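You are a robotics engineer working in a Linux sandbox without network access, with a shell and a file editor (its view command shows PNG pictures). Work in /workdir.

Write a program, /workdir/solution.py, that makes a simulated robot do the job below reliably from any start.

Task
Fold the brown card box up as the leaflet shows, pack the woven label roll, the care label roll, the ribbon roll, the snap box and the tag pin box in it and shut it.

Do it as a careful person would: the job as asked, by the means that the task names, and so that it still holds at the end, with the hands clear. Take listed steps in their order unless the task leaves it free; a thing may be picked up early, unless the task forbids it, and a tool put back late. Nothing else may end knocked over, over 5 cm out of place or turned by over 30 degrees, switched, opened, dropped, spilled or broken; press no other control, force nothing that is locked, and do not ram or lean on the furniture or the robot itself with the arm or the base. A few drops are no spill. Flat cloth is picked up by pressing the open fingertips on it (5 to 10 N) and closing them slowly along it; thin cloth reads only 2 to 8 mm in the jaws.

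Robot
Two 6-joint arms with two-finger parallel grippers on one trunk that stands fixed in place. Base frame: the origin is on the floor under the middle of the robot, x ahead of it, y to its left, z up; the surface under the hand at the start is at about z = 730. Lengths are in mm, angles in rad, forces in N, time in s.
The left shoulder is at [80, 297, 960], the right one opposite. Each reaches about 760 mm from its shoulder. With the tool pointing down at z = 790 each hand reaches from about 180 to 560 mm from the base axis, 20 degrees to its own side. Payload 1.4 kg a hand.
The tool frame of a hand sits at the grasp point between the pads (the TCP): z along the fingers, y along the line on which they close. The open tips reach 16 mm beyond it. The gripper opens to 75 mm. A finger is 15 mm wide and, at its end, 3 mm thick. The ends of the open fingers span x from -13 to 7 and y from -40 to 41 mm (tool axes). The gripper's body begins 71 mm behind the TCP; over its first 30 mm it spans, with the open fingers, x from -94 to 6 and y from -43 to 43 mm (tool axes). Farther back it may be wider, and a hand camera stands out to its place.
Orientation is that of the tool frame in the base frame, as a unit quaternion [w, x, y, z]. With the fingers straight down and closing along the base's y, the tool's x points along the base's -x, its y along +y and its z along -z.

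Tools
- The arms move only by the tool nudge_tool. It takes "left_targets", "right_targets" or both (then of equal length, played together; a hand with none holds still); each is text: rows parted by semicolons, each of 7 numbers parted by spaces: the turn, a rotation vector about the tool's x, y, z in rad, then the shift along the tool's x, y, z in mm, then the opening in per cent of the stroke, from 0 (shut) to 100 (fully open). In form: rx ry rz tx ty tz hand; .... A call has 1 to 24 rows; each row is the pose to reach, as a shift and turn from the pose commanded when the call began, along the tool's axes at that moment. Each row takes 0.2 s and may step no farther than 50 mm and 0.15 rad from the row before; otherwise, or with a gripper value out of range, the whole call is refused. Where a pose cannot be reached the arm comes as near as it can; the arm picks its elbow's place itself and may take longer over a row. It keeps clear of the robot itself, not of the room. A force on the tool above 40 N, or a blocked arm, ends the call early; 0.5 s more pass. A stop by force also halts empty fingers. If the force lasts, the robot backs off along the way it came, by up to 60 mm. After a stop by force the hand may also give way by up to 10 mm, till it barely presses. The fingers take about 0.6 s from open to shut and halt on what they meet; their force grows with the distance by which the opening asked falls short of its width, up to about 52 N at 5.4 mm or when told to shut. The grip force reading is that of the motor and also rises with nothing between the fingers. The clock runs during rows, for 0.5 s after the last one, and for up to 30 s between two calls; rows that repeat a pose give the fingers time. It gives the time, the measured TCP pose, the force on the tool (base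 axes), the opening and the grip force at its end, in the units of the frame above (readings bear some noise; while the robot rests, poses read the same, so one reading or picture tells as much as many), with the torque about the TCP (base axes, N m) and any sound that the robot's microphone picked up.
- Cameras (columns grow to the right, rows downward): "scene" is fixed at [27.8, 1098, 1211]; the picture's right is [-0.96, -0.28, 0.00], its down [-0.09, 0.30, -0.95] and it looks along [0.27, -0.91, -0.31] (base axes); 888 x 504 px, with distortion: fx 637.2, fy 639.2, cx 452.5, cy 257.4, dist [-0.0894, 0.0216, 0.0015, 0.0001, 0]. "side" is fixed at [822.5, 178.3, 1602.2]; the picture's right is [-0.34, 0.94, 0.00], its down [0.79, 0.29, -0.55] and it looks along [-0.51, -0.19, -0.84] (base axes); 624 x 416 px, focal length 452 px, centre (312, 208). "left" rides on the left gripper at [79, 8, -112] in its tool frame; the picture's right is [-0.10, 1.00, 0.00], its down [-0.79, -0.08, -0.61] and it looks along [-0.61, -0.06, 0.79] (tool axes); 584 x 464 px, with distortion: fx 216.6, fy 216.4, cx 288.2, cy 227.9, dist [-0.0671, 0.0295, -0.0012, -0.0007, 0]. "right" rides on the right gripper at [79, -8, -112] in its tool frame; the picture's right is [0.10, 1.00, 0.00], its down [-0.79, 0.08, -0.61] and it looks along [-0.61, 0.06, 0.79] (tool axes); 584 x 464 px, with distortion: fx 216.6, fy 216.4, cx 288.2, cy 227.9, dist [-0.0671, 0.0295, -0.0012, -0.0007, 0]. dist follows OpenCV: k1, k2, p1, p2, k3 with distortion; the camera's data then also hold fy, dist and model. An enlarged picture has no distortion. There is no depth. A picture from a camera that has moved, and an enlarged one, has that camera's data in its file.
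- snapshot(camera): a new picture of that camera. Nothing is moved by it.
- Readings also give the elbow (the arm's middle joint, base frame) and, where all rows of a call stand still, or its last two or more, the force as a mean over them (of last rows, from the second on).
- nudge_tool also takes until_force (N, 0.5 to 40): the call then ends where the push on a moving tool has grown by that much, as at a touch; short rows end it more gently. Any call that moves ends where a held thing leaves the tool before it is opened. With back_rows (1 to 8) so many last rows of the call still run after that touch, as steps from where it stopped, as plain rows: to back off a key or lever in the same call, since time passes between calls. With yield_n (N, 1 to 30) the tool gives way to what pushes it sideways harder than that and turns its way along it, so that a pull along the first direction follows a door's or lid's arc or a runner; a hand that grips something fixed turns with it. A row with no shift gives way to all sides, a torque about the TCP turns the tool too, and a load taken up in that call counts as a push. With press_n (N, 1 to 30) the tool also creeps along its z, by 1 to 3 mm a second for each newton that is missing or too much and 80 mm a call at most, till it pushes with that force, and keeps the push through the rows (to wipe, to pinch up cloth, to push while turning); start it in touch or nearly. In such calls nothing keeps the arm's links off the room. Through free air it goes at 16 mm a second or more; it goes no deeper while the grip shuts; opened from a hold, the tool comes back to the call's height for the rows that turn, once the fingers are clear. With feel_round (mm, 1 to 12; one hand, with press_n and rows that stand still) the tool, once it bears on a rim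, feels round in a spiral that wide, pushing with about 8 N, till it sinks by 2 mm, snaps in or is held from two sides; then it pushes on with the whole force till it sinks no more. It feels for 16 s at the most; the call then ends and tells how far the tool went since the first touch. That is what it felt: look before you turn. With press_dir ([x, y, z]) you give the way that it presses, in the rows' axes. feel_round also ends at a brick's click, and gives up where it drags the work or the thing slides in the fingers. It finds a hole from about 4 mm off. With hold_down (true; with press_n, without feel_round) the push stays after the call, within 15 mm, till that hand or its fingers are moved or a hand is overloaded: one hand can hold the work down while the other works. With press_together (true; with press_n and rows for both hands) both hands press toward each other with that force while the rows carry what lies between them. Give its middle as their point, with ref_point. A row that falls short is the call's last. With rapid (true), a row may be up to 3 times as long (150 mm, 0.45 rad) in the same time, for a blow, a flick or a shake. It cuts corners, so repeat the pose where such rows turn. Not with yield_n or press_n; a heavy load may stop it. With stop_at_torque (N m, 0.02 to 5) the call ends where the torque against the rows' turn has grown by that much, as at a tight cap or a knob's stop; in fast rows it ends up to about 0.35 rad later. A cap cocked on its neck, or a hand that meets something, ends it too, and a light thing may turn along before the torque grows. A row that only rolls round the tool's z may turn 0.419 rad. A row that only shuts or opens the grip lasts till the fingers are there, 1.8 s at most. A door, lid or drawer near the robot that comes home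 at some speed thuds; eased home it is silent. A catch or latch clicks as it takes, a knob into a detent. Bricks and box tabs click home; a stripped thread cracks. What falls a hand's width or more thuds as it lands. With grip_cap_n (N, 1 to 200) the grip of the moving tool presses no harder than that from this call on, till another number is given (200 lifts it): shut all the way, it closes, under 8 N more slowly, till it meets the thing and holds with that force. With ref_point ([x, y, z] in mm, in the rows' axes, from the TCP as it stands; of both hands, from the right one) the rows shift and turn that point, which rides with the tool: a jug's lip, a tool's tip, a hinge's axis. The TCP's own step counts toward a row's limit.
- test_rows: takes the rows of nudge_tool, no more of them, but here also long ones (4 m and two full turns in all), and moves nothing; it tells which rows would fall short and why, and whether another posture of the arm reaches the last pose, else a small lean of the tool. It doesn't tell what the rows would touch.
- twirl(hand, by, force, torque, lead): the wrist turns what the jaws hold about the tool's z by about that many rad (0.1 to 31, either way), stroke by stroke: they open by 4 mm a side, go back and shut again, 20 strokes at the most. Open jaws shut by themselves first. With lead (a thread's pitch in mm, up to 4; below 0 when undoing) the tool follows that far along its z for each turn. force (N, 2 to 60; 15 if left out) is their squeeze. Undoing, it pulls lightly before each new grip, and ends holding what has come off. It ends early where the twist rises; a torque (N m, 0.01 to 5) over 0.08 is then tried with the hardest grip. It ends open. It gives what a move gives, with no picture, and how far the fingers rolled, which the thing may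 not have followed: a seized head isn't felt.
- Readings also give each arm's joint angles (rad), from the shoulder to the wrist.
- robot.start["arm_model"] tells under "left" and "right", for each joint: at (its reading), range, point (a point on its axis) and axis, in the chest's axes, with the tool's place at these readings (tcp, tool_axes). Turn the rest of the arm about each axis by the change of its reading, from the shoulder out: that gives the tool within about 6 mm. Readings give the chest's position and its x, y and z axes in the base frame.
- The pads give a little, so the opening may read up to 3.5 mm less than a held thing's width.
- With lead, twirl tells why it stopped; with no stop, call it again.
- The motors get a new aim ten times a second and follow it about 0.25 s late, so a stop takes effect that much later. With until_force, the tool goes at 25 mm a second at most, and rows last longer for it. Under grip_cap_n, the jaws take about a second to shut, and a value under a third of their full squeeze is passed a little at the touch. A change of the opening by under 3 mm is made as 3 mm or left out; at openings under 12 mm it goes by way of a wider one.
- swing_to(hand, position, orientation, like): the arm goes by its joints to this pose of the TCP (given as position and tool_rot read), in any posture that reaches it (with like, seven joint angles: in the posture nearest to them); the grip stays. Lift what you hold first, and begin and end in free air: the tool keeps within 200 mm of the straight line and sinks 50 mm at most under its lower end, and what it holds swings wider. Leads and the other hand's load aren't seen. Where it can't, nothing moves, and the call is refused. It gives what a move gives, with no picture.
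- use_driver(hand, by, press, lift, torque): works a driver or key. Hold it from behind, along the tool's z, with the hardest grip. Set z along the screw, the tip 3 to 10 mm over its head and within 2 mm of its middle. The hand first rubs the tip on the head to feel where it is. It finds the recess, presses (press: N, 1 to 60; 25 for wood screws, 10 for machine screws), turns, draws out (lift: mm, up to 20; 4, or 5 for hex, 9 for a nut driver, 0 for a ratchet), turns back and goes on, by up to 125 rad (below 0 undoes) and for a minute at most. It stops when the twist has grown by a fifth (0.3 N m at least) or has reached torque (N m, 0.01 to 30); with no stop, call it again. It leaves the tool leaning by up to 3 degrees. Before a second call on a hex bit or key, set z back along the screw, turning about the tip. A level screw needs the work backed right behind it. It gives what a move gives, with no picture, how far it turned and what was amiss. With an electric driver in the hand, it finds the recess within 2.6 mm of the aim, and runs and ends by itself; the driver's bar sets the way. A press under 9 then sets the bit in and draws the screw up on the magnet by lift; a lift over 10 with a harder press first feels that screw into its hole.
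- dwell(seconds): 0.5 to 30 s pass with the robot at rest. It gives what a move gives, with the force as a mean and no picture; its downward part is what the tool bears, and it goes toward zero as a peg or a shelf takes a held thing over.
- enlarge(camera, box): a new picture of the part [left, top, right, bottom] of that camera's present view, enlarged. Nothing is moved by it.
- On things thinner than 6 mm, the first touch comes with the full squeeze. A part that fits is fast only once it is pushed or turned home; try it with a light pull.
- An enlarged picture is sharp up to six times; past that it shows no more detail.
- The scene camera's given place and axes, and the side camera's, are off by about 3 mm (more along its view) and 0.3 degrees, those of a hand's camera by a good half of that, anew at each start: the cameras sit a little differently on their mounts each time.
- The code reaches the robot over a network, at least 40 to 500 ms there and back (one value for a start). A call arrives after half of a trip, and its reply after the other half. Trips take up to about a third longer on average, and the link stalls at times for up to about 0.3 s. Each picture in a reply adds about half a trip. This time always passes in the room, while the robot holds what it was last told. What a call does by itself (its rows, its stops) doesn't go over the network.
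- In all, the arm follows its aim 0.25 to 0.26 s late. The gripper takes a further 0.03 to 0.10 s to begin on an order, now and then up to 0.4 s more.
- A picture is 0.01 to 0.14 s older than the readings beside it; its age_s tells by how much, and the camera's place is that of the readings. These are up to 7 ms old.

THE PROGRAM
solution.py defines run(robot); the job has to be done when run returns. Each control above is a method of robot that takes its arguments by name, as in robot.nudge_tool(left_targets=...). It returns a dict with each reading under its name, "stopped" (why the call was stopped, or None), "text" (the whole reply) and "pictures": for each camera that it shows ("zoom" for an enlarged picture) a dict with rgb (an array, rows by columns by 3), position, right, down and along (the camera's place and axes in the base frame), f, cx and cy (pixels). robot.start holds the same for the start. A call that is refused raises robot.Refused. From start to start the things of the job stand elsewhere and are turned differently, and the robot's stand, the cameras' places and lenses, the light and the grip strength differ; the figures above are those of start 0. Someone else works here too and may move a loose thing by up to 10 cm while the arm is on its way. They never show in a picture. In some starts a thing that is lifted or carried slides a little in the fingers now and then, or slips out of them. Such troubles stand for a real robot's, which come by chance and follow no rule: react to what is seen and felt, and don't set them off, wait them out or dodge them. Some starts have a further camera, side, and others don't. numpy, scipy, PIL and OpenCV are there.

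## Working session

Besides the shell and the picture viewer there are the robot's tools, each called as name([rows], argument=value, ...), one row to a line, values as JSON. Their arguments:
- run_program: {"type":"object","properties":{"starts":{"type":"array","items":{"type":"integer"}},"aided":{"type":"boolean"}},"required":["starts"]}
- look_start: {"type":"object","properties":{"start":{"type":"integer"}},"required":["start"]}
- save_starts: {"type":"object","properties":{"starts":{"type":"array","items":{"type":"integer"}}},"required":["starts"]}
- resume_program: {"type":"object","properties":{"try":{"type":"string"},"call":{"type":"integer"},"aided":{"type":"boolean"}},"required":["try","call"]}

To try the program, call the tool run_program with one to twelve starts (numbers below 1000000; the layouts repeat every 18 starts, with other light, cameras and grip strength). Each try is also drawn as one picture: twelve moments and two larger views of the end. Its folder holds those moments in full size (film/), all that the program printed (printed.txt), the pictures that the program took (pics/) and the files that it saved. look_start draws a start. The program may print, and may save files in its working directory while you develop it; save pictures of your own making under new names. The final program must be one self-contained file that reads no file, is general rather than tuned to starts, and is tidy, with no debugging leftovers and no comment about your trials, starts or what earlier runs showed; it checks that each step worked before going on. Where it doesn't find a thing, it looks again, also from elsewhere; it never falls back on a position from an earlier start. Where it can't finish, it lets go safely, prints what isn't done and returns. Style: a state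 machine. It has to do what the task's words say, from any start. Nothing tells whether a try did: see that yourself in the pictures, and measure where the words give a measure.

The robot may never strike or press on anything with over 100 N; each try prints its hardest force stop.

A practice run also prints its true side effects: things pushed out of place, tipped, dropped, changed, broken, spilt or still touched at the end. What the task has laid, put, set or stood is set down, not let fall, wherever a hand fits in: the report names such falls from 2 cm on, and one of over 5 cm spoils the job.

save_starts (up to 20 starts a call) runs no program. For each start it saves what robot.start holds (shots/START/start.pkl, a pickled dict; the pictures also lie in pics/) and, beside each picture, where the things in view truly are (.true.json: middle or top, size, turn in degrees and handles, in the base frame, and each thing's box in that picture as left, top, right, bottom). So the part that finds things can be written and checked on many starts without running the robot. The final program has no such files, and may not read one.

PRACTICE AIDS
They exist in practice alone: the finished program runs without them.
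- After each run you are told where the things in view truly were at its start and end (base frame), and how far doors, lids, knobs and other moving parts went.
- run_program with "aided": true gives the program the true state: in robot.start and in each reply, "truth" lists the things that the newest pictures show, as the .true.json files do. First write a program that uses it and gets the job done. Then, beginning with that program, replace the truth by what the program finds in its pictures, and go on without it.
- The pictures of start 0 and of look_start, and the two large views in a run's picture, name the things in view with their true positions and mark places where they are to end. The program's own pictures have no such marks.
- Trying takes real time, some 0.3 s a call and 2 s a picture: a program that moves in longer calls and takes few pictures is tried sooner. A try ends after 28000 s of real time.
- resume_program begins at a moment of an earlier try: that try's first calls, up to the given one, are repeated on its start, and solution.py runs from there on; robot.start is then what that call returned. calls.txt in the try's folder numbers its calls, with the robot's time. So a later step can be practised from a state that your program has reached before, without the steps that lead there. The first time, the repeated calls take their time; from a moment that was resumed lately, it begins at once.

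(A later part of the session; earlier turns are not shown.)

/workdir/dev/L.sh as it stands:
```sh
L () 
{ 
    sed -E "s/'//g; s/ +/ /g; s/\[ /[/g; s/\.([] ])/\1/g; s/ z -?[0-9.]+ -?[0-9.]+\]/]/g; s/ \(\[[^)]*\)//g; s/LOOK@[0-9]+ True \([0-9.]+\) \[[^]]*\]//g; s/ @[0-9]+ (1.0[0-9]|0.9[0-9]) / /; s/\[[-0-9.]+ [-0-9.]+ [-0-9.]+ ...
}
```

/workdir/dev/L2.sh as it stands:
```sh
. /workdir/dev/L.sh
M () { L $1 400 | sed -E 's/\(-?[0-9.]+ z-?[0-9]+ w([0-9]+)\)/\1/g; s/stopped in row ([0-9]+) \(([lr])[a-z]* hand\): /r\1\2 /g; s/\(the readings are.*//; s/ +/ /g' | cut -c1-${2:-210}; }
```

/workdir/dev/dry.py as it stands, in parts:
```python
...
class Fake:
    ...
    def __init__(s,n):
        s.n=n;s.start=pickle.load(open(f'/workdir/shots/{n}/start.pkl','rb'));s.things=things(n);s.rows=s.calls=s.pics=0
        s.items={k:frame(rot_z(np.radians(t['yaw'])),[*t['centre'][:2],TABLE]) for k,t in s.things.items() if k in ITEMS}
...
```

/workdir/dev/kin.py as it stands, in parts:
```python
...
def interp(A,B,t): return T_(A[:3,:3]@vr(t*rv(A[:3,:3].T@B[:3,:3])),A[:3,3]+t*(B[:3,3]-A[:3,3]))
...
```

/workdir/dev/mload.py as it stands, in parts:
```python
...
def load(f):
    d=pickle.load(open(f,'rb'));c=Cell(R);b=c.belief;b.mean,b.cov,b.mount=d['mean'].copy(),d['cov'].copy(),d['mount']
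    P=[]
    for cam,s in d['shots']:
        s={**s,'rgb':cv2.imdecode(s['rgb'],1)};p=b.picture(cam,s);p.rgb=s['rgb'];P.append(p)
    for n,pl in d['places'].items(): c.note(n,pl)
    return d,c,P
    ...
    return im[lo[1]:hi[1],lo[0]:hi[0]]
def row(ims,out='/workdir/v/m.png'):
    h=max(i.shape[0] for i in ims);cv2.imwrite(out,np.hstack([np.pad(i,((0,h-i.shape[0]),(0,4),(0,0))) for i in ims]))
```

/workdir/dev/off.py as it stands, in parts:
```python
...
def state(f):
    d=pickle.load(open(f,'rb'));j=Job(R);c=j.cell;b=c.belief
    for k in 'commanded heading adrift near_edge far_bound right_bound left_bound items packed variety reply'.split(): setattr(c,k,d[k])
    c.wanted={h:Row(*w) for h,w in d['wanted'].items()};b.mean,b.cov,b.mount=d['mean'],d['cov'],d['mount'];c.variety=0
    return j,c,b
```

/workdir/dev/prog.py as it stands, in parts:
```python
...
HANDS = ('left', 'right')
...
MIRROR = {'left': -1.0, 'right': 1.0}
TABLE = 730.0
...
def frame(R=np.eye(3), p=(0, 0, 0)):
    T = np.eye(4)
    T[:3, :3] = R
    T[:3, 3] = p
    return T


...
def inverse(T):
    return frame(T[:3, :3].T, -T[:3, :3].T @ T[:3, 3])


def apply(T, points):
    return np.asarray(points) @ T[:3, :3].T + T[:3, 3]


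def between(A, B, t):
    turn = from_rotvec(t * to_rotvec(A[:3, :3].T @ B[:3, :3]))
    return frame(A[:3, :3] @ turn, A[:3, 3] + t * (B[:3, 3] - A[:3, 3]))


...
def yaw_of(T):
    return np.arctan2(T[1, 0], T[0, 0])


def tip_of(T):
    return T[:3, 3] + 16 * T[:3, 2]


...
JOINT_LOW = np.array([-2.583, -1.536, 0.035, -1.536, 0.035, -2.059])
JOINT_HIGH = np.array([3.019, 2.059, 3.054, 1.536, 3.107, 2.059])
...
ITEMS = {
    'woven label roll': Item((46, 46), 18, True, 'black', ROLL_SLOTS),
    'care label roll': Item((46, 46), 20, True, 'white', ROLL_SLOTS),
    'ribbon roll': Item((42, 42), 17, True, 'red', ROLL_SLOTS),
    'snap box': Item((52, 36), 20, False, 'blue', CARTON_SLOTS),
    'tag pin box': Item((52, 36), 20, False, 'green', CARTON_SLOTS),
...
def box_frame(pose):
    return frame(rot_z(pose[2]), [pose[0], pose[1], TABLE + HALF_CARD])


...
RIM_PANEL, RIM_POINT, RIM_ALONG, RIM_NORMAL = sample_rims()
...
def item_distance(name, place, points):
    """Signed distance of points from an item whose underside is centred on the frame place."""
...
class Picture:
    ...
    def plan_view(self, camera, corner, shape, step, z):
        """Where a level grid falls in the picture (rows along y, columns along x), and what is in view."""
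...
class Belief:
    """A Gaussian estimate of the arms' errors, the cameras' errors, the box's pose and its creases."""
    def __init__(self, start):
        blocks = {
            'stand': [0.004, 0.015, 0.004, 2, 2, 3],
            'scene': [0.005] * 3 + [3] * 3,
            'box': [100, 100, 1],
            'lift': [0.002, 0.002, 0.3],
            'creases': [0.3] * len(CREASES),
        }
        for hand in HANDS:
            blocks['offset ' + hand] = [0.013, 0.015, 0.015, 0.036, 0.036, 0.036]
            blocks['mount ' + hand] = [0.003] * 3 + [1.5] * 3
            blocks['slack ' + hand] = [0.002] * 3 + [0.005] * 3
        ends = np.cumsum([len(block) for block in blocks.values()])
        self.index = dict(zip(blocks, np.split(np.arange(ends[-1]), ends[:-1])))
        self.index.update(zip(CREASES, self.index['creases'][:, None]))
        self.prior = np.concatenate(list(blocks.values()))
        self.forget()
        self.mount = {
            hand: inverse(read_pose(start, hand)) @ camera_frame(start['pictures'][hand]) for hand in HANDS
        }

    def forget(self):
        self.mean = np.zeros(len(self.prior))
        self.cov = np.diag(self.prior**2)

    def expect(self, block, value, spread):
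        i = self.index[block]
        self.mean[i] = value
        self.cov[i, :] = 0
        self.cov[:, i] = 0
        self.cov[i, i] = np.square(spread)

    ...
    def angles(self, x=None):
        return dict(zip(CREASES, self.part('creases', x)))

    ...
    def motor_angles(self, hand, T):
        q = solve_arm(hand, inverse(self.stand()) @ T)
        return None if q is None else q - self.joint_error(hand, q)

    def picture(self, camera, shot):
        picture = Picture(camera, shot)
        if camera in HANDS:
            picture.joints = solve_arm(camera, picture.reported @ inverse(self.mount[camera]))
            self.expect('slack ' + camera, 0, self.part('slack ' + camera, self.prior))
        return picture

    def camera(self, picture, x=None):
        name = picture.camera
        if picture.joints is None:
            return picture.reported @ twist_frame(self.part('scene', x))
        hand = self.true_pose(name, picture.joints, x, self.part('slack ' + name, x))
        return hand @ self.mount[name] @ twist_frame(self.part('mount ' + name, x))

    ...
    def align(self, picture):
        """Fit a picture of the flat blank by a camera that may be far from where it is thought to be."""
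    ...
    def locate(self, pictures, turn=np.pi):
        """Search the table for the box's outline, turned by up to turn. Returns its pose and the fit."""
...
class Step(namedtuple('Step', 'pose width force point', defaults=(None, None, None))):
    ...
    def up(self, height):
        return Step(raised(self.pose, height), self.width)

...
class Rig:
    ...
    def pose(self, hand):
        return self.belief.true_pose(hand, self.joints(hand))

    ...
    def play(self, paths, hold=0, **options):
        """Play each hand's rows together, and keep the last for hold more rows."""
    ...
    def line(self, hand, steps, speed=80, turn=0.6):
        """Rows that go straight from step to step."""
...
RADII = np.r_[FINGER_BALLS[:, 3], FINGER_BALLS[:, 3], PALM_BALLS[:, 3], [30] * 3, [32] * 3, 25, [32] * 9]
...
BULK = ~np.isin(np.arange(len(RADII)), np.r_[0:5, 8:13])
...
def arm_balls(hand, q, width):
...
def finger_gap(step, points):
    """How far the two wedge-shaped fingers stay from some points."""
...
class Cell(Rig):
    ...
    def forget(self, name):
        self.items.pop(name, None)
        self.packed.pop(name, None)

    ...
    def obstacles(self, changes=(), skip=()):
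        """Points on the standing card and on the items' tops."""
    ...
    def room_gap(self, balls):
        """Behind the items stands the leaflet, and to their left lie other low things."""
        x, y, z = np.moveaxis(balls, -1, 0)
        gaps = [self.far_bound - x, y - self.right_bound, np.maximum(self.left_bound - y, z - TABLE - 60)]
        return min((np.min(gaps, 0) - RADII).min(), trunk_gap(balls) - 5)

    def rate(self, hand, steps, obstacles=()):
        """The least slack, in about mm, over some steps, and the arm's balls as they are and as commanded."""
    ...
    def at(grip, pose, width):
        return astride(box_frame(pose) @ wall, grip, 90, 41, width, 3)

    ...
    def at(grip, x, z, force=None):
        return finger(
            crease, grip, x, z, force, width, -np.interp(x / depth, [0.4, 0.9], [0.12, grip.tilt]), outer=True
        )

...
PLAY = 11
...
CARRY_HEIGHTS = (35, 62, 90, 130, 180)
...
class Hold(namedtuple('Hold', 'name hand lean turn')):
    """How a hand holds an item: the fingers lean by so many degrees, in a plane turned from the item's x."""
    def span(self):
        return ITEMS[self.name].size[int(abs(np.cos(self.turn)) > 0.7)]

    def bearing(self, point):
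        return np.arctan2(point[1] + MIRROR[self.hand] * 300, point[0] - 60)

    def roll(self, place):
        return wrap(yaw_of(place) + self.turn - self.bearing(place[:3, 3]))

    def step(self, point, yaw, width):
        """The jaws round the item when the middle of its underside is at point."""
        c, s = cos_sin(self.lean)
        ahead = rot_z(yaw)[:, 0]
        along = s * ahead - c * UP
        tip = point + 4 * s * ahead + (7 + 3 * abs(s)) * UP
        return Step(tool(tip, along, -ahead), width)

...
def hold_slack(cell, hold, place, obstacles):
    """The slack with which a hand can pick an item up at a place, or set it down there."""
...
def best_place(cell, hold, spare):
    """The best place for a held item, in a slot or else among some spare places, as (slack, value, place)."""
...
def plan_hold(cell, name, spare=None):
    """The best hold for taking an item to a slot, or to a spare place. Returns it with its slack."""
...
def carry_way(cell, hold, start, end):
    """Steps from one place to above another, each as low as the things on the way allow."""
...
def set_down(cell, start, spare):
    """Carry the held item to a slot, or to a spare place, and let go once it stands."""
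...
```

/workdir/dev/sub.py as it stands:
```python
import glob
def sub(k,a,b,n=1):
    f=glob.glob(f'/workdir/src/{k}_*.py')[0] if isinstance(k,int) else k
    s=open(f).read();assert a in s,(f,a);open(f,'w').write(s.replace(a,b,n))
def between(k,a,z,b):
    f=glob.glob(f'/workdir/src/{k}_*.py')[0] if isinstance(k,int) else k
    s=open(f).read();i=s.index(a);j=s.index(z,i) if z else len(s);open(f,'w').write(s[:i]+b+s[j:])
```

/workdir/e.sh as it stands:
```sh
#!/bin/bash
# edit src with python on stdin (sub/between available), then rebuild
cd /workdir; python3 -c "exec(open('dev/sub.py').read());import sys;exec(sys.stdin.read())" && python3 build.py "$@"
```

```bash
cd /workdir; . dev/L2.sh; for n in 5 10; do echo "=== $n"; M runs/105_start$n 230 | tail -42; done
```

```text
=== 5
[520]> lid False R s25 (0,0,-1,0) L s25 (0,0,-1,0) gap108 381,25,184 back=42 lid=1/1
[533]hold woven label roll slot (right,0,0.262) s14
> pick_up (woven label roll,right,0,0.262) ITEM@536 wlr 2.05 [-12 -5] 0 ITEM@538 wlr 2.03 [-13 -5] 0
> set_down None way n34 zmax90 s9 to [327 -3 733] wlr [56 24] 383,25,183 ITEM@556 wlr 2.13 [-9 -4] 0 ITEM@556 wlr 1.66 [-10 -4] 0 wlr [60 25]
[556]hold care label roll slot (right,0,5.24) s14
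> pick_up (care label roll,right,0,5.24) ITEM@559 clr 3.14 [-11 -6] 0 ITEM@561 clr 2.81 [-11 -5] 0
> set_down None way n23 zmax90 s3 to [384 -1 733] LOOK@570 False (0.0446,0.0385,0.291) [163.9 66.9 -87.5]
pack: the box does not look as expected
> withdraw
[572]> search = (care label roll)
pack: the care label roll was not found
> withdraw @597 FAIL 0.06 383,25,183 rbe=96/84 back=39/35 flap=59/54
pack: the box was not recognised @601 FAIL 0.11 383,25,183 rbe=96/84
> withdraw @606 FAIL 0.06 383,25,183 rbe=96/84
pack: the box was not recognised @610 FAIL 0.11 383,25,183 rbe=96/84
> withdraw @615 FAIL 0.07 383,25,183 rbe=96/84
pack: the box was not recognised @619 FAIL 0.11 383,25,183 rbe=96/84
> withdraw @624 FAIL 0.06 383,25,183 rbe=96/84
pack: the box was not recognised @628 FAIL 0.10 383,25,183 rbe=96/84
> withdraw @633 FAIL 0.06 383,25,183 rbe=96/84
pack: the box was not recognised @637 FAIL 0.11 383,25,183 rbe=96/84
> withdraw @642 FAIL 0.07 383,25,183 rbe=96/84
pack: the box was not recognised @646 FAIL 0.12 383,25,183 rbe=96/84
> withdraw @651 FAIL 0.06 383,25,183 rbe=96/84
pack: the box was not recognised @655 FAIL 0.10 383,25,183 rbe=96/84
> withdraw @660 FAIL 0.06 383,25,183 rbe=96/84
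pack: the box was not recognised @664 FAIL 0.10 383,25,183 rbe=96/84
> withdraw @669 FAIL 0.07 383,25,183 rbe=96/84
pack: the box was not recognised @673 FAIL 0.12 383,25,183 rbe=96/84
> withdraw @678 FAIL 0.06 383,25,183 rbe=96/84
pack: the box was not recognised @682 FAIL 0.10 383,25,183 rbe=96/84
> withdraw @687 FAIL 0.06 383,25,183 rbe=96/84
pack: the box was not recognised @691 FAIL 0.11 383,25,183 rbe=96/84
> withdraw @696 FAIL 0.06 383,25,183 rbe=96/84
pack: the box was not recognised @700 FAIL 0.08 383,25,183 rbe=96/84
> withdraw @705 FAIL 0.07 383,25,183 rbe=96/84
pack: the box was not recognised @709 FAIL 0.09 383,25,183 rbe=96/84
> withdraw @714 FAIL 0.07 383,25,183 rbe=96/84
pack: the box was not recognised @718 FAIL 0.11 383,25,183 rbe=96/84
> withdraw @723 FAIL 0.07 383,25,183 rbe=96/84
pack: the box was not recognised @727 FAIL 0.10 383,25,183 rbe=96/84
Not done: could not get past pack (state pack) The box is not shut Still to pack: care label roll, ribbon roll, snap box, tag pin box.
=== 10
> pick_up (care label roll,right,8,1.05) ITEM@645 clr 2.78 [-9 2] 0 ITEM@647 clr 2.78 [-10 1] 0
> set_down None way n27 zmax90 s12 to [324 -10 733] clr [56 24] 371,26,188 ITEM@665 wlr 2.04 [-11 2] 0 ITEM@665 clr 3.75 [-11 2] 0 ITEM@665 wlr 1.7 [-12 4] 0 ITEM@665 clr 3.62 [-12 3] 0 clr [57 31]
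[665]hold ribbon roll slot (left,37,6.02) s10
> pick_up (ribbon roll,left,37,6.02) ITEM@668 rr 2.05 [-9 1] 0 ITEM@670 rr 1.82 [-11 1] 0
> set_down None way n11 zmax61 s14 to [430 10 733] rr [-56 24] 371,26,188 ITEM@687 wlr 2.02 [-12 2] 0 ITEM@687 clr 3.65 [-12 2] 0 ITEM@687 rr 2.08 [-12 2] 0 ITEM@687 wlr 1.72 [-12 3] 0 ITEM@687 clr 3.64 [-12 3] 0 ITEM@687 rr 1.97 
[687]hold snap box slot (left,31,4.71) s8
> pick_up (snap box,left,31,4.71) ITEM@692 sb 1.47 [-9 -1] -2
> set_down None way n15 zmax61 s15 to [329 47 733] sb [38 -27] 370,26,188 ITEM@709 wlr 2 [-11 2] 0 ITEM@709 clr 3.68 [-12 2] 0 ITEM@709 rr 2.08 [-12 2] 0 ITEM@709 sb 1.32 [-12 1] 1 ITEM@709 wlr 1.73 [-11 4] 0 ITEM@709 clr 4.21 [-1
[709]hold tag pin box slot None s-99
hold tag pin box spot None s-99
pack: no way to move the tag pin box was found
> withdraw 372,24,188 
[714]hold tag pin box slot None s-99
hold tag pin box spot None s-99
pack: no way to move the tag pin box was found
> withdraw 371,24,188 
[719]hold tag pin box slot None s-99
pack: no way to pack the tag pin box was found
> withdraw 371,24,188 
[724]hold tag pin box slot None s-99
hold tag pin box spot None s-99
pack: no way to move the tag pin box was found
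> withdraw 371,24,188 
[729]hold tag pin box slot None s-99
hold tag pin box spot None s-99
pack: no way to move the tag pin box was found
> withdraw 371,25,188 
[734]hold tag pin box slot None s-99
pack: no way to pack the tag pin box was found
> withdraw 371,26,188 
[739]hold tag pin box slot None s-99
hold tag pin box spot None s-99
pack: no way to move the tag pin box was found
> withdraw 370,27,189 
[744]hold tag pin box slot None s-99
hold tag pin box spot None s-99
pack: no way to move the tag pin box was found
> withdraw 370,27,189 
[749]hold tag pin box slot None s-99
pack: no way to pack the tag pin box was found
> withdraw 371,27,189 
[754]Not done: could not pack the tag pin box (state pack) The box is not shut Still to pack: tag pin box.
```

View /workdir/runs/105_start5/film.png

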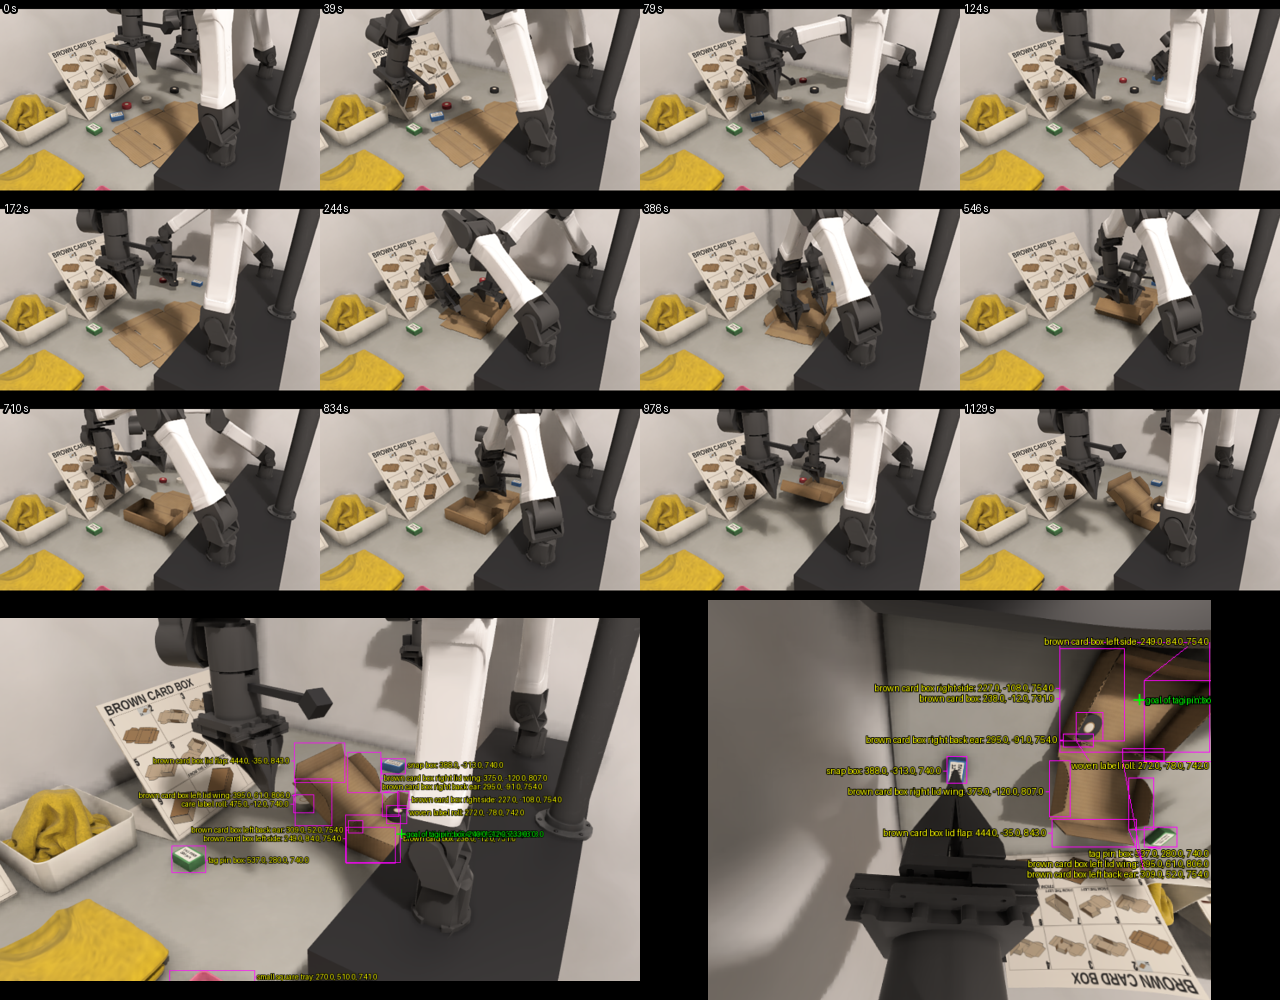

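```bash
cd /workdir; grep -n -E "set_down|pick_up|hold " runs/105_start5/printed.txt | cut -c1-250; grep -n "@533\|@555\|@556" runs/105_start5/printed.txt | cut -c1-200; sed -n '562,572p' runs/105_start5/calls.txt | cut -c1-160; cat dev/off.py; ls runs/105_start5/s05*
```

```text
4:hold ribbon roll spot (right,37,0.785) s14
5:> pick_up (ribbon roll,right,37,0.785)
6:> set_down [541 69 730 z 0.0 0.0] way n16 zmax34 s25 to [552 -257 730 z 0.0 0.0]
8:hold snap box spot (right,42,0) s14
9:> pick_up (snap box,right,42,0)
10:> set_down [517 161 730 z 0.0 0.0] way n23 zmax33 s20 to [468 -305 730 z 0.0 0.0] STOP@65 stopped in row 4 (right hand): the held 
15:hold snap box spot (right,42,0) s14
16:> pick_up (snap box,right,42,0) ITEM@78 sb 1.41 [-9. -3.] 2.5
17:> set_down [515 158 730 z 0.0 0.0] way n24 zmax33 s22 to [372 -317 730 z 0.0 0.0]
19:hold care label roll spot (right,0,4.97) s14
20:> pick_up (care label roll,right,0,4.97)
21:> set_down [496 -15 730 z 0.0 0.0] way n15 zmax35 s18 to [468 -305 730 z 0.0 0.0]
23:hold woven label roll spot (right,0,0.262) s14
24:> pick_up (woven label roll,right,0,0.262) ITEM@108 wlr 2.08 [-9. -6.] 0 ITEM@110 wlr 2.13 [-9. -7.] 0
25:> set_down [439 -181 730 z 0.0 0.0] way n12 zmax35 s25 to [312 -365 730 z 0.0 0.0]
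104:hold woven label roll slot (right,0,0.262) s14
105:> pick_up (woven label roll,right,0,0.262) ITEM@536 wlr 2.05 [-12.  -5.] 0 ITEM@538 wlr 2.03 [-13.  -5.] 0
106:> set_down [310 -364 730 z 0.0 0.0] None way n34 zmax90 s9 to [327 -3 733 z 0.0 0.0] LOOK@547 True (0.845) [-9.  -5.1 -0.3] wlr [56. 24.]
109:hold care label roll slot (right,0,5.24) s14
110:> pick_up (care label roll,right,0,5.24) ITEM@559 clr 3.14 [-11.  -6.] 0 ITEM@561 clr 2.81 [-11.  -5.] 0
111:> set_down [467 -303 730 z 0.0 0.0] None way n23 zmax90 s3 to [384 -1 733 z 0.0 0.0] LOOK@570 False (0.0446,0.0385,0.291) [163.9  66.9 -87.5]
101:  @533  0.92 381,25,184 [-10.6  -5.1  -0.4] back=42 lid=1/1
107:  @556  0.99 383,25,183 [-8.1 -5.1 -0.5] ITEM@556 wlr 2.13 [-9. -4.] 0 ITEM@556 wlr 1.66 [-10.  -4.] 0 wlr [60. 25.]
562 968.6 s nudge_tool
563 969.5 s nudge_tool
564 971.0 s nudge_tool
565 977.8 s nudge_tool
566 979.7 s nudge_tool
567 984.1 s nudge_tool
568 988.4 s nudge_tool
569 989.2 s nudge_tool
570 989.3 s snapshot
571 991.0 s nudge_tool
572 993.5 s nudge_tool
"""offline helpers: state(file) -> Job with that state; plan-only by raising at approach"""
from mload import *
class Halt(BaseException): pass
def state(f):
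    d=pickle.load(open(f,'rb'));j=Job(R);c=j.cell;b=c.belief
    for k in 'commanded heading adrift near_edge far_bound right_bound left_bound items packed variety reply'.split(): setattr(c,k,d[k])
    c.wanted={h:Row(*w) for h,w in d['wanted'].items()};b.mean,b.cov,b.mount=d['mean'],d['cov'],d['mount'];c.variety=0
    return j,c,b
runs/105_start5/s0520.pkl
runs/105_start5/s0533.pkl
runs/105_start5/s0556.pkl
runs/105_start5/s0572.pkl
```

```bash
cd /workdir/dev; cat > cw.py <<'EOF'
from off import *
j,c,b=state(sys.argv[1]);name=[n for n in ITEMS if n.startswith(sys.argv[2])][0]
hold,sl=plan_hold(c,name);start=c.items[name];c.forget(name);end=best_place(c,hold,None)[2];O=c.obstacles()
print(hold,start[:3,3].round(),end[:3,3].round(),{k:round(v) for k,v in b.angles().items()})
tall=O[O[:,2]>TABLE+55];print('tall',tall.min(0).round(),tall.max(0).round())
for s in carry_way(c,hold,start,end):
    s=s._replace(width=hold.span());q=b.motor_angles(hold.hand,s.pose);arm=arm_balls(hold.hand,q,s.width);D=cdist(arm,O)-RADII[:,None];i,k=np.unravel_index(D.argmin(),D.shape)
    place=s.pose@inverse(hold.at(frame(),0).pose)
    print(tip_of(s.pose).round(),s.pose[:3,2].round(2),'roll %.2f'%q[5],'rate %.0f fg %.0f'%(c.rate(hold.hand,[s],O)[0],finger_gap(s,O)),'ball',i,'%.0f'%D.min(),O[k].round(),'item %.0f'%item_distance(name,place,O).min())
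EOF
python3 cw.py ../runs/105_start5/s0556.pkl care; python3 - <<'EOF'
import cv2,glob
fs=sorted(glob.glob('/workdir/runs/105_start5/pics/5[5-7]*.png'));print([f[-14:] for f in fs])
EOF
```

```text
Hold(name='care label roll', hand='right', lean=0, turn=np.float64(5.235987755982989)) [ 468. -305.  730.] [384.  -1. 733.] {'right side': 90, 'left side': 90, 'right front ear': 90, 'left front ear': 90, 'right back ear': 96, 'left back ear': 90, 'front': 88, 'top': 88, 'inner': 91, 'back': 39, 'lid': 0, 'right wing': 91, 'left wing': 98, 'flap': 59}
tall [ 297. -179.  787.] [487. -77. 872.]
[ 468. -305.  772.] [ 0.  0. -1.] roll 0.01 rate 23 fg 60 ball 0 56 [ 532. -262.  747.] item 47
[ 481. -290.  772.] [ 0.14  0.03 -0.99] roll -0.13 rate 25 fg 56 ball 0 49 [ 531. -257.  747.] item 31
[ 493. -276.  775.] [ 0.27  0.1  -0.96] roll -0.27 rate 25 fg 44 ball 8 44 [ 537. -272.  747.] item 8
[ 506. -261.  800.] [ 0.36  0.2  -0.91] roll -0.40 rate 25 fg 57 ball 6 53 [ 470. -164.  872.] item -18
[ 518. -246.  800.] [ 0.39  0.26 -0.88] roll -0.46 rate 25 fg 48 ball 6 47 [ 470. -164.  872.] item -15
[ 530. -232.  800.] [ 0.38  0.27 -0.88] roll -0.46 rate 25 fg 39 ball 3 39 [ 487. -168.  836.] item -3
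[ 543. -217.  800.] [ 0.37  0.29 -0.88] roll -0.46 rate 21 fg 37 ball 5 34 [ 487. -168.  836.] item 12
[ 555. -203.  800.] [ 0.36  0.3  -0.88] roll -0.47 rate 9 fg 33 ball 5 35 [ 487. -168.  836.] item 28
[ 555. -182.  775.] [ 0.35  0.31 -0.88] roll -0.47 rate 10 fg 11 ball 5 20 [ 487. -168.  836.] item 37
[ 555. -162.  773.] [ 0.34  0.33 -0.88] roll -0.47 rate 10 fg 8 ball 27 20 [ 487. -168.  836.] item 41
[ 555. -142.  773.] [ 0.32  0.34 -0.88] roll -0.47 rate 10 fg 10 ball 27 20 [ 482. -137.  846.] item 37
[ 554. -121.  773.] [ 0.31  0.35 -0.88] roll -0.48 rate 11 fg 12 ball 27 22 [ 479. -123.  846.] item 36
[ 554. -101.  778.] [ 0.3   0.36 -0.88] roll -0.48 rate 11 fg 13 ball 37 16 [ 470. -164.  872.] item 36
[554. -81. 803.] [ 0.28  0.38 -0.88] roll -0.48 rate 9 fg 32 ball 33 6 [ 470. -164.  872.] item 42
[554. -60. 828.] [ 0.27  0.39 -0.88] roll -0.49 rate 12 fg 48 ball 33 18 [ 470. -164.  872.] item 55
[554. -40. 828.] [ 0.25  0.4  -0.88] roll -0.49 rate 13 fg 45 ball 33 22 [ 470. -164.  872.] item 60
[533. -35. 803.] [ 0.24  0.4  -0.88] roll -0.49 rate 5 fg 25 ball 33 3 [ 470. -164.  872.] item 32
[512. -30. 828.] [ 0.23  0.41 -0.88] roll -0.50 rate 25 fg 37 ball 33 23 [ 447. -165.  872.] item 19
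[491. -25. 828.] [ 0.21  0.42 -0.88] roll -0.50 rate 25 fg 38 ball 33 26 [ 435. -166.  872.] item -1
[470. -20. 828.] [ 0.2   0.43 -0.88] roll -0.51 rate 25 fg 38 ball 33 28 [ 412. -167.  872.] item -20
[448. -15. 828.] [ 0.18  0.37 -0.91] roll -0.46 rate 25 fg 42 ball 33 41 [ 389. -169.  872.] item -9
[427. -10. 803.] [ 0.15  0.24 -0.96] roll -0.33 rate 25 fg 25 ball 8 41 [452. -34. 775.] item 11
[406.  -6. 799.] [ 0.09  0.12 -0.99] roll -0.20 rate 25 fg 28 ball 8 45 [452. -34. 775.] item 18
[384.  -1. 774.] [ 0.  0. -1.] roll -0.07 rate 25 fg 23 ball 0 39 [345.   7. 751.] item 14
['s/558_left.png', '/559_right.png', '/562_right.png', 's/571_left.png', '/572_right.png', 's/575_left.png', '/576_right.png']
```

```bash
cd /workdir/dev; cat > h10.py <<'EOF'
from off import *
j,c,b=state(sys.argv[1]);name=[n for n in ITEMS if n.startswith(sys.argv[2])][0];place=c.items[name];O=c.obstacles(skip=[name])
print(place[:3,3],np.degrees(yaw_of(place)),c.far_bound,c.left_bound,c.right_bound)
for hand,turn in product(HANDS,range(0,360,90)):
    out=[]
    for lean in (0,16,24,31,37,42,47,55):
        h=Hold(name,hand,lean,np.radians(turn))
        if abs(h.roll(place))>1.9: break
        s=h.at(place,h.span()+PLAY);r=[]
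        for st in(s,s.up(70)):
            q=b.motor_angles(hand,st.pose)
            if q is None: r.append('none');continue
            arm=arm_balls(hand,q,st.width);m=np.minimum(q-JOINT_LOW,JOINT_HIGH-q)
            r.append('j%d %.2f e%.2f room%.0f t%.0f'%(m.argmin(),m.min(),q[2],c.room_gap(arm),(arm[:,2]-RADII-TABLE)[BULK].min()))
        if r[0]!='none': print(hand,turn,lean,'roll %.2f'%h.roll(place),r,'%.0f'%hold_slack(c,h,place,O))
EOF
python3 h10.py ../runs/105_start10/s0709.pkl tag; grep -E "search|hold " ../runs/105_start10/printed.txt | cut -c1-200 | head
```

```text
[653. 173. 730.] 49.5 698.0 233.0 -430
left 0 55 roll 1.07 ['j2 0.57 e0.61 room8 t5', 'j2 0.49 e0.53 room8 t75'] 2
left 270 31 roll -0.50 ['j2 0.65 e0.68 room-26 t57', 'j2 0.46 e0.50 room-25 t127'] -26
left 270 37 roll -0.50 ['j1 0.88 e0.97 room-18 t49', 'j2 0.85 e0.88 room-18 t119'] -18
left 270 42 roll -0.50 ['j1 0.94 e1.14 room-24 t36', 'j2 1.04 e1.08 room-11 t107'] -24
left 270 47 roll -0.50 ['j1 0.98 e1.27 room-36 t24', 'j4 1.10 e1.23 room-4 t94'] -36
left 270 55 roll -0.50 ['j1 1.00 e1.44 room-57 t3', 'j4 1.02 e1.43 room7 t73'] -57
> search ITEM@33 rr 1.59 [-9.  6.] 0 ITEM@33 wlr 1.95 [-10.   0.] 0 ITEM@33 clr 2.04 [-10.   1.] 0 ITEM@33 rr 1.54 [-10.  -1.] 0 ITEM@33 sb 0.946 [ -5. -11.] -5 ITEM@33 tpb 1.16 [ -8. -11.] 84.5 ITEM@
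hold care label roll spot (right,16,0.262) s14
hold snap box spot (left,37,4.71) s11
hold woven label roll slot (right,31,0) s14
hold care label roll slot (right,0,0.785) s1
hold care label roll spot (right,0,0.785) s14
hold care label roll slot (right,0,6.02) s1
hold care label roll spot (right,0,1.31) s14
hold care label roll slot (right,8,1.05) s1
hold ribbon roll slot (left,37,6.02) s10
```

```bash
cd /workdir/dev; cat > others.py <<'EOF'
import json,glob,numpy as np,sys
from prog import *
for n in range(18):
    T={t['name']:t for k in(n,n+18) for f in sorted(glob.glob(f'/workdir/shots/{k}/pics/*.true.json')) for t in json.load(open(f))['things']}
    b=T['brown card box'];B=apply(box_frame([*b['centre'][:2],np.radians(b['yaw'])]),RIM_POINT);I=np.array([T[k]['centre'] for k in ITEMS])
    print(n,'LB %.0f FB %.0f RB %.0f'%(max(I[:,1].max()+60,B[:,1].max()+20,230),max(I[:,0].max()+45,630),min(I[:,1].min(),-360)-70),[(k[:10],*np.int32(t['centre'][:2]).tolist(),*(np.int32(t.get('size',[])).tolist() if n==0 else [])) for k,t in T.items() if k not in ITEMS and not k.startswith('brown') and 'centre' in t])
EOF
python3 others.py
```

```text
0 LB 368 FB 630 RB -430 [('small squa', 270, 460, 110, 100, 22)]
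1 LB 433 FB 685 RB -430 [('spare labe', 285, 622), ('thread ree', 365, 620), ('small squa', 320, 510)]
2 LB 399 FB 717 RB -430 []
3 LB 230 FB 723 RB -430 [('spare labe', 335, 472), ('thread ree', 415, 470), ('small squa', 370, 360)]
4 LB 302 FB 738 RB -430 []
5 LB 355 FB 630 RB -430 []
6 LB 325 FB 630 RB -430 []
7 LB 280 FB 686 RB -430 [('spare labe', 335, 472), ('thread ree', 415, 470), ('small squa', 370, 360)]
8 LB 423 FB 685 RB -430 [('small squa', 320, 510)]
9 LB 366 FB 712 RB -430 []
10 LB 230 FB 705 RB -430 [('small squa', 420, 360), ('spare labe', 385, 472), ('thread ree', 465, 470), ('folded yel', 625, 400)]
11 LB 315 FB 726 RB -430 []
12 LB 274 FB 759 RB -430 [('spare labe', 385, 472)]
13 LB 230 FB 630 RB -430 [('thread ree', 315, 470), ('small squa', 270, 360), ('spare labe', 235, 472)]
14 LB 454 FB 718 RB -430 [('spare labe', 335, 622), ('small squa', 370, 510), ('thread ree', 415, 620)]
15 LB 371 FB 732 RB -430 []
16 LB 230 FB 705 RB -455 [('thread ree', 415, 420), ('spare labe', 335, 422), ('small squa', 370, 310), ('folded yel', 585, 354)]
17 LB 372 FB 690 RB -430 [('small squa', 320, 460)]
```

```bash
cd /workdir; ./e.sh <<'EOF'
sub(5,"np.maximum(self.left_bound-y,z-TABLE-60)]","np.maximum(self.left_bound-y,z-TABLE-np.interp(y-self.left_bound,[60,150],[32,66]))]")
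sub(5,"if gap>6: return self.play(plan)","if gap>12: return self.play(plan)")
sub(8,"""        if slack<2 and name in cell.items and self.tries[f'pack the {name}']%3: self.set_aside""","""        tries=self.tries[f'pack the {name}']
        if slack<(2 if tries==1 else -3) and name in cell.items and tries%3: self.set_aside""")
between(7,"def carry_way(","def set_down(",'''def carry_way(cell,hold,start,end):
    """Steps from one place to above another, each as low as a wide berth round all things allows."""
    obstacles=cell.obstacles();tall=obstacles[obstacles[:,2]>TABLE+55];detours=[[]];m=MIRROR[hold.hand]
    if len(tall):
        passes=sorted((tall[:,1].min()-25,tall[:,1].max()+35),key=lambda y:abs(y-start[1,3]))
        detours+=[[(tall[:,0].max()+berth,y) for y in ys] for ys in(passes,passes[1:]) for berth in(66,90)]
    def at(point,roll,lean,height):
        return hold._replace(lean=lean).step(np.r_[point,TABLE+height],hold.bearing(point)+roll,hold.span())
    def value_of(step):
        slack,balls,_=cell.rate(hold.hand,[step])
        if balls is None: return slack
        berth=(cdist(balls[0,BULK],obstacles).min(1)-RADII[BULK]).min()
        return min(0,slack-6,berth-24,finger_gap(step,obstacles)-15)-(step.pose[2,3]-TABLE)/20
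    def lowest(point,roll,lean):
        least=obstacles[np.linalg.norm(obstacles[:,:2]-point,axis=1)<ITEMS[hold.name].size[0]/2+26,2].max(initial=0)-TABLE+12+abs(lean-hold.lean)/4
        heights=[height for height in CARRY_HEIGHTS if height>=least] or[least]
        return max(heights,key=lambda height:value_of(at(point,roll,lean,height)))
    best=(-np.inf,None)
    for(more_roll,lean),detour in product(((0,hold.lean),(0,28),(0.45*m,28),(0.9*m,28)),detours):
        corners=np.array([start[:2,3],*detour,end[:2,3]])
        legs=[np.linspace(a,b,int(np.linalg.norm(b-a)/22)+2)[1:] for a,b in zip(corners,corners[1:])]
        points=np.vstack([corners[:1],*legs]);midway=np.minimum(1,2.2*np.sin(np.linspace(0,np.pi,len(points))))
        rolls=np.linspace(hold.roll(start),hold.roll(end),len(points))+midway*more_roll
        stations=list(zip(points,rolls,hold.lean+midway*(lean-hold.lean)))
        index=np.arange(len(stations))
        heights=([lowest(*station) for station in stations]-25*np.abs(index[:,None]-index)).max(1)
        steps=[at(*station,height) for station,height in zip(stations,heights)]
        values=[value_of(step) for step in steps];value=min(values)+sum(values)/16
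        if value>best[0]: best=(value,steps)
        if min(values)>-4.8: break
    return[step._replace(width=0) for step in best[1]]
''')
EOF
cd dev; sed -i "s/,'item %.0f'%item_distance(name,place,O).min())/)/" cw.py; time python3 cw.py ../runs/105_start5/s0556.pkl care;  python3 cw.py ../runs/105_start5/s0533.pkl woven | awk 'NR%2==1'; python3 h10.py ../runs/105_start10/s0709.pkl tag
```

```text
3278 lines; long: [1087, 1215, 2694, 2993]
Hold(name='care label roll', hand='right', lean=0, turn=np.float64(5.235987755982989)) [ 468. -305.  730.] [384.  -1. 733.] {'right side': 90, 'left side': 90, 'right front ear': 90, 'left front ear': 90, 'right back ear': 96, 'left back ear': 90, 'front': 88, 'top': 88, 'inner': 91, 'back': 39, 'lid': 0, 'right wing': 91, 'left wing': 98, 'flap': 59}
tall [ 297. -179.  787.] [487. -77. 872.]
[ 468. -305.  772.] [ 0.  0. -1.] roll 0.01 rate 23 fg 60 ball 0 56 [ 532. -262.  747.]
[ 481. -290.  772.] [ 0.14  0.03 -0.99] roll -0.13 rate 25 fg 56 ball 0 49 [ 531. -257.  747.]
[ 493. -276.  775.] [ 0.27  0.1  -0.96] roll -0.27 rate 25 fg 44 ball 8 44 [ 537. -272.  747.]
[ 506. -261.  800.] [ 0.36  0.2  -0.91] roll -0.40 rate 25 fg 57 ball 6 53 [ 470. -164.  872.]
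[ 518. -246.  800.] [ 0.39  0.26 -0.88] roll -0.46 rate 25 fg 48 ball 6 47 [ 470. -164.  872.]
[ 530. -232.  800.] [ 0.38  0.27 -0.88] roll -0.46 rate 25 fg 39 ball 3 39 [ 487. -168.  836.]
[ 543. -217.  800.] [ 0.37  0.29 -0.88] roll -0.46 rate 21 fg 37 ball 5 34 [ 487. -168.  836.]
[ 555. -203.  800.] [ 0.36  0.3  -0.88] roll -0.47 rate 9 fg 33 ball 5 35 [ 487. -168.  836.]
[ 555. -182.  800.] [ 0.35  0.31 -0.88] roll -0.47 rate 9 fg 17 ball 5 31 [ 487. -168.  836.]
[ 555. -162.  803.] [ 0.34  0.33 -0.88] roll -0.47 rate 10 fg 19 ball 5 32 [ 482. -137.  846.]
[ 555. -142.  828.] [ 0.32  0.34 -0.88] roll -0.47 rate 10 fg 26 ball 5 47 [ 482. -137.  846.]
[ 554. -121.  803.] [ 0.31  0.35 -0.88] roll -0.48 rate 10 fg 18 ball 5 34 [ 479. -123.  846.]
[ 554. -101.  828.] [ 0.3   0.36 -0.88] roll -0.48 rate 11 fg 34 ball 33 34 [ 470. -164.  872.]
[554. -81. 843.] [ 0.28  0.38 -0.88] roll -0.48 rate 11 fg 51 ball 33 37 [ 470. -164.  872.]
[554. -60. 868.] [ 0.27  0.39 -0.88] roll -0.49 rate 12 fg 68 ball 33 58 [ 470. -164.  872.]
[554. -40. 843.] [ 0.25  0.4  -0.88] roll -0.49 rate 13 fg 48 ball 33 36 [ 470. -164.  872.]
[533. -35. 868.] [ 0.24  0.4  -0.88] roll -0.49 rate 25 fg 68 ball 33 60 [ 470. -164.  872.]
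[512. -30. 843.] [ 0.23  0.41 -0.88] roll -0.50 rate 25 fg 49 ball 33 37 [ 447. -165.  872.]
[491. -25. 828.] [ 0.21  0.42 -0.88] roll -0.50 rate 25 fg 38 ball 33 26 [ 435. -166.  872.]
[470. -20. 828.] [ 0.2   0.43 -0.88] roll -0.51 rate 25 fg 38 ball 33 28 [ 412. -167.  872.]
[448. -15. 828.] [ 0.18  0.37 -0.91] roll -0.46 rate 25 fg 42 ball 33 41 [ 389. -169.  872.]
[427. -10. 803.] [ 0.15  0.24 -0.96] roll -0.33 rate 25 fg 25 ball 8 41 [452. -34. 775.]
[406.  -6. 799.] [ 0.09  0.12 -0.99] roll -0.20 rate 25 fg 28 ball 8 45 [452. -34. 775.]
[384.  -1. 774.] [ 0.  0. -1.] roll -0.07 rate 25 fg 23 ball 0 39 [345.   7. 751.]
Hold(name='woven label roll', hand='right', lean=0, turn=np.float64(0.2617993877991494)) [ 312. -365.  730.] [327.  -3. 733.] {'right side': 90, 'left side': 90, 'right front ear': 90, 'left front ear': 90, 'right back ear': 96, 'left back ear': 90, 'front': 88, 'top': 88, 'inner': 91, 'back': 42, 'lid': 1, 'right wing': 91, 'left wing': 98, 'flap': 59}
[ 312. -365.  772.] [ 0.  0. -1.] roll -0.43 rate 21 fg 41 ball 0 34 [ 346. -335.  750.]
[ 347. -341.  775.] [ 0.19  0.07 -0.98] roll -0.45 rate 25 fg 24 ball 0 27 [ 346. -317.  750.]
[ 382. -316.  800.] [ 0.36  0.15 -0.92] roll -0.45 rate 25 fg 37 ball 0 55 [ 381. -299.  750.]
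[ 416. -292.  800.] [ 0.42  0.2  -0.88] roll -0.42 rate 25 fg 35 ball 8 58 [ 445. -305.  750.]
[ 451. -267.  800.] [ 0.42  0.21 -0.88] roll -0.38 rate 25 fg 35 ball 7 55 [ 468. -152.  881.]
[ 485. -243.  800.] [ 0.41  0.22 -0.88] roll -0.34 rate 25 fg 35 ball 6 38 [ 468. -154.  872.]
[ 519. -219.  803.] [ 0.41  0.23 -0.88] roll -0.31 rate 25 fg 35 ball 3 27 [ 486. -159.  846.]
[ 553. -195.  803.] [ 0.41  0.23 -0.88] roll -0.27 rate 12 fg 23 ball 5 31 [ 486. -159.  846.]
[ 553. -154.  800.] [ 0.4   0.25 -0.88] roll -0.24 rate 12 fg 16 ball 5 29 [ 480. -128.  853.]
[ 553. -114.  843.] [ 0.39  0.26 -0.88] roll -0.21 rate 12 fg 43 ball 33 33 [ 433. -154.  881.]
[553. -74. 868.] [ 0.38  0.28 -0.88] roll -0.18 rate 13 fg 66 ball 33 48 [ 445. -154.  881.]
[553. -33. 843.] [ 0.37  0.29 -0.88] roll -0.15 rate 13 fg 56 ball 33 41 [ 445. -154.  881.]
[512. -28. 828.] [ 0.36  0.3  -0.88] roll -0.12 rate 25 fg 36 ball 33 37 [ 410. -156.  881.]
[471. -22. 828.] [ 0.36  0.31 -0.88] roll -0.09 rate 25 fg 27 ball 33 43 [ 364. -159.  881.]
[430. -16. 828.] [ 0.35  0.32 -0.88] roll -0.06 rate 25 fg 42 ball 33 48 [ 329. -161.  881.]
[389. -10. 803.] [ 0.21  0.21 -0.95] roll -0.03 rate 25 fg 34 ball 33 46 [ 299. -124.  853.]
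[348.  -5. 799.] [ 0.07  0.07 -0.99] roll 0.00 rate 25 fg 31 ball 0 52 [284.  25. 777.]
[653. 173. 730.] 49.5 698.0 233.0 -430
left 0 55 roll 1.07 ['j2 0.57 e0.61 room8 t5', 'j2 0.49 e0.53 room8 t75'] 2
left 270 31 roll -0.50 ['j2 0.65 e0.68 room-26 t57', 'j2 0.46 e0.50 room-25 t127'] -26
left 270 37 roll -0.50 ['j1 0.88 e0.97 room-18 t49', 'j2 0.85 e0.88 room-18 t119'] -18
left 270 42 roll -0.50 ['j1 0.94 e1.14 room-11 t36', 'j2 1.04 e1.08 room-11 t107'] -11
left 270 47 roll -0.50 ['j1 0.98 e1.27 room-8 t24', 'j4 1.10 e1.23 room-4 t94'] -8
left 270 55 roll -0.50 ['j1 1.00 e1.44 room-29 t3', 'j4 1.02 e1.43 room7 t73'] -29
real	0m2.510s
user	0m2.347s
sys	0m0.137s
```

```bash
cd /workdir/dev; cat > far.py <<'EOF'
from mload import *
rows=[]
for n in map(int,sys.argv[1:]):
    S=pickle.load(open(f'/workdir/shots/{n}/start.pkl','rb'));b=Belief(S);P=[b.picture(cam,S['pictures'][cam]) for cam in('scene','left','right')]
    b.expect('box',b.locate(P)[0],[25,25,.1]);[b.align(p) for p in P];p=P[0]
    px,seen=p.plan_view(b.camera(p),(450,-400),(330,170),3,TABLE)
    im=cv2.remap(S['pictures']['scene']['rgb'],*np.float32(px).transpose(2,0,1).copy(),cv2.INTER_LINEAR)[...,::-1].copy()
    for x in(600,700,800,900): cv2.line(im,((x-450)//3,0),((x-450)//3,330),(0,255,0) if x==700 else(255,255,0),1)
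    cv2.putText(im,str(n),(0,14),0,.5,(0,255,255));rows.append(np.pad(im,((0,4),(0,6),(0,0)),constant_values=255))
cv2.imwrite('/workdir/v/m.png',np.vstack([np.hstack(rows[i:i+9]) for i in range(0,len(rows),9)]))
EOF
python3 far.py $(seq 0 17)
```

```text
(no output)
```

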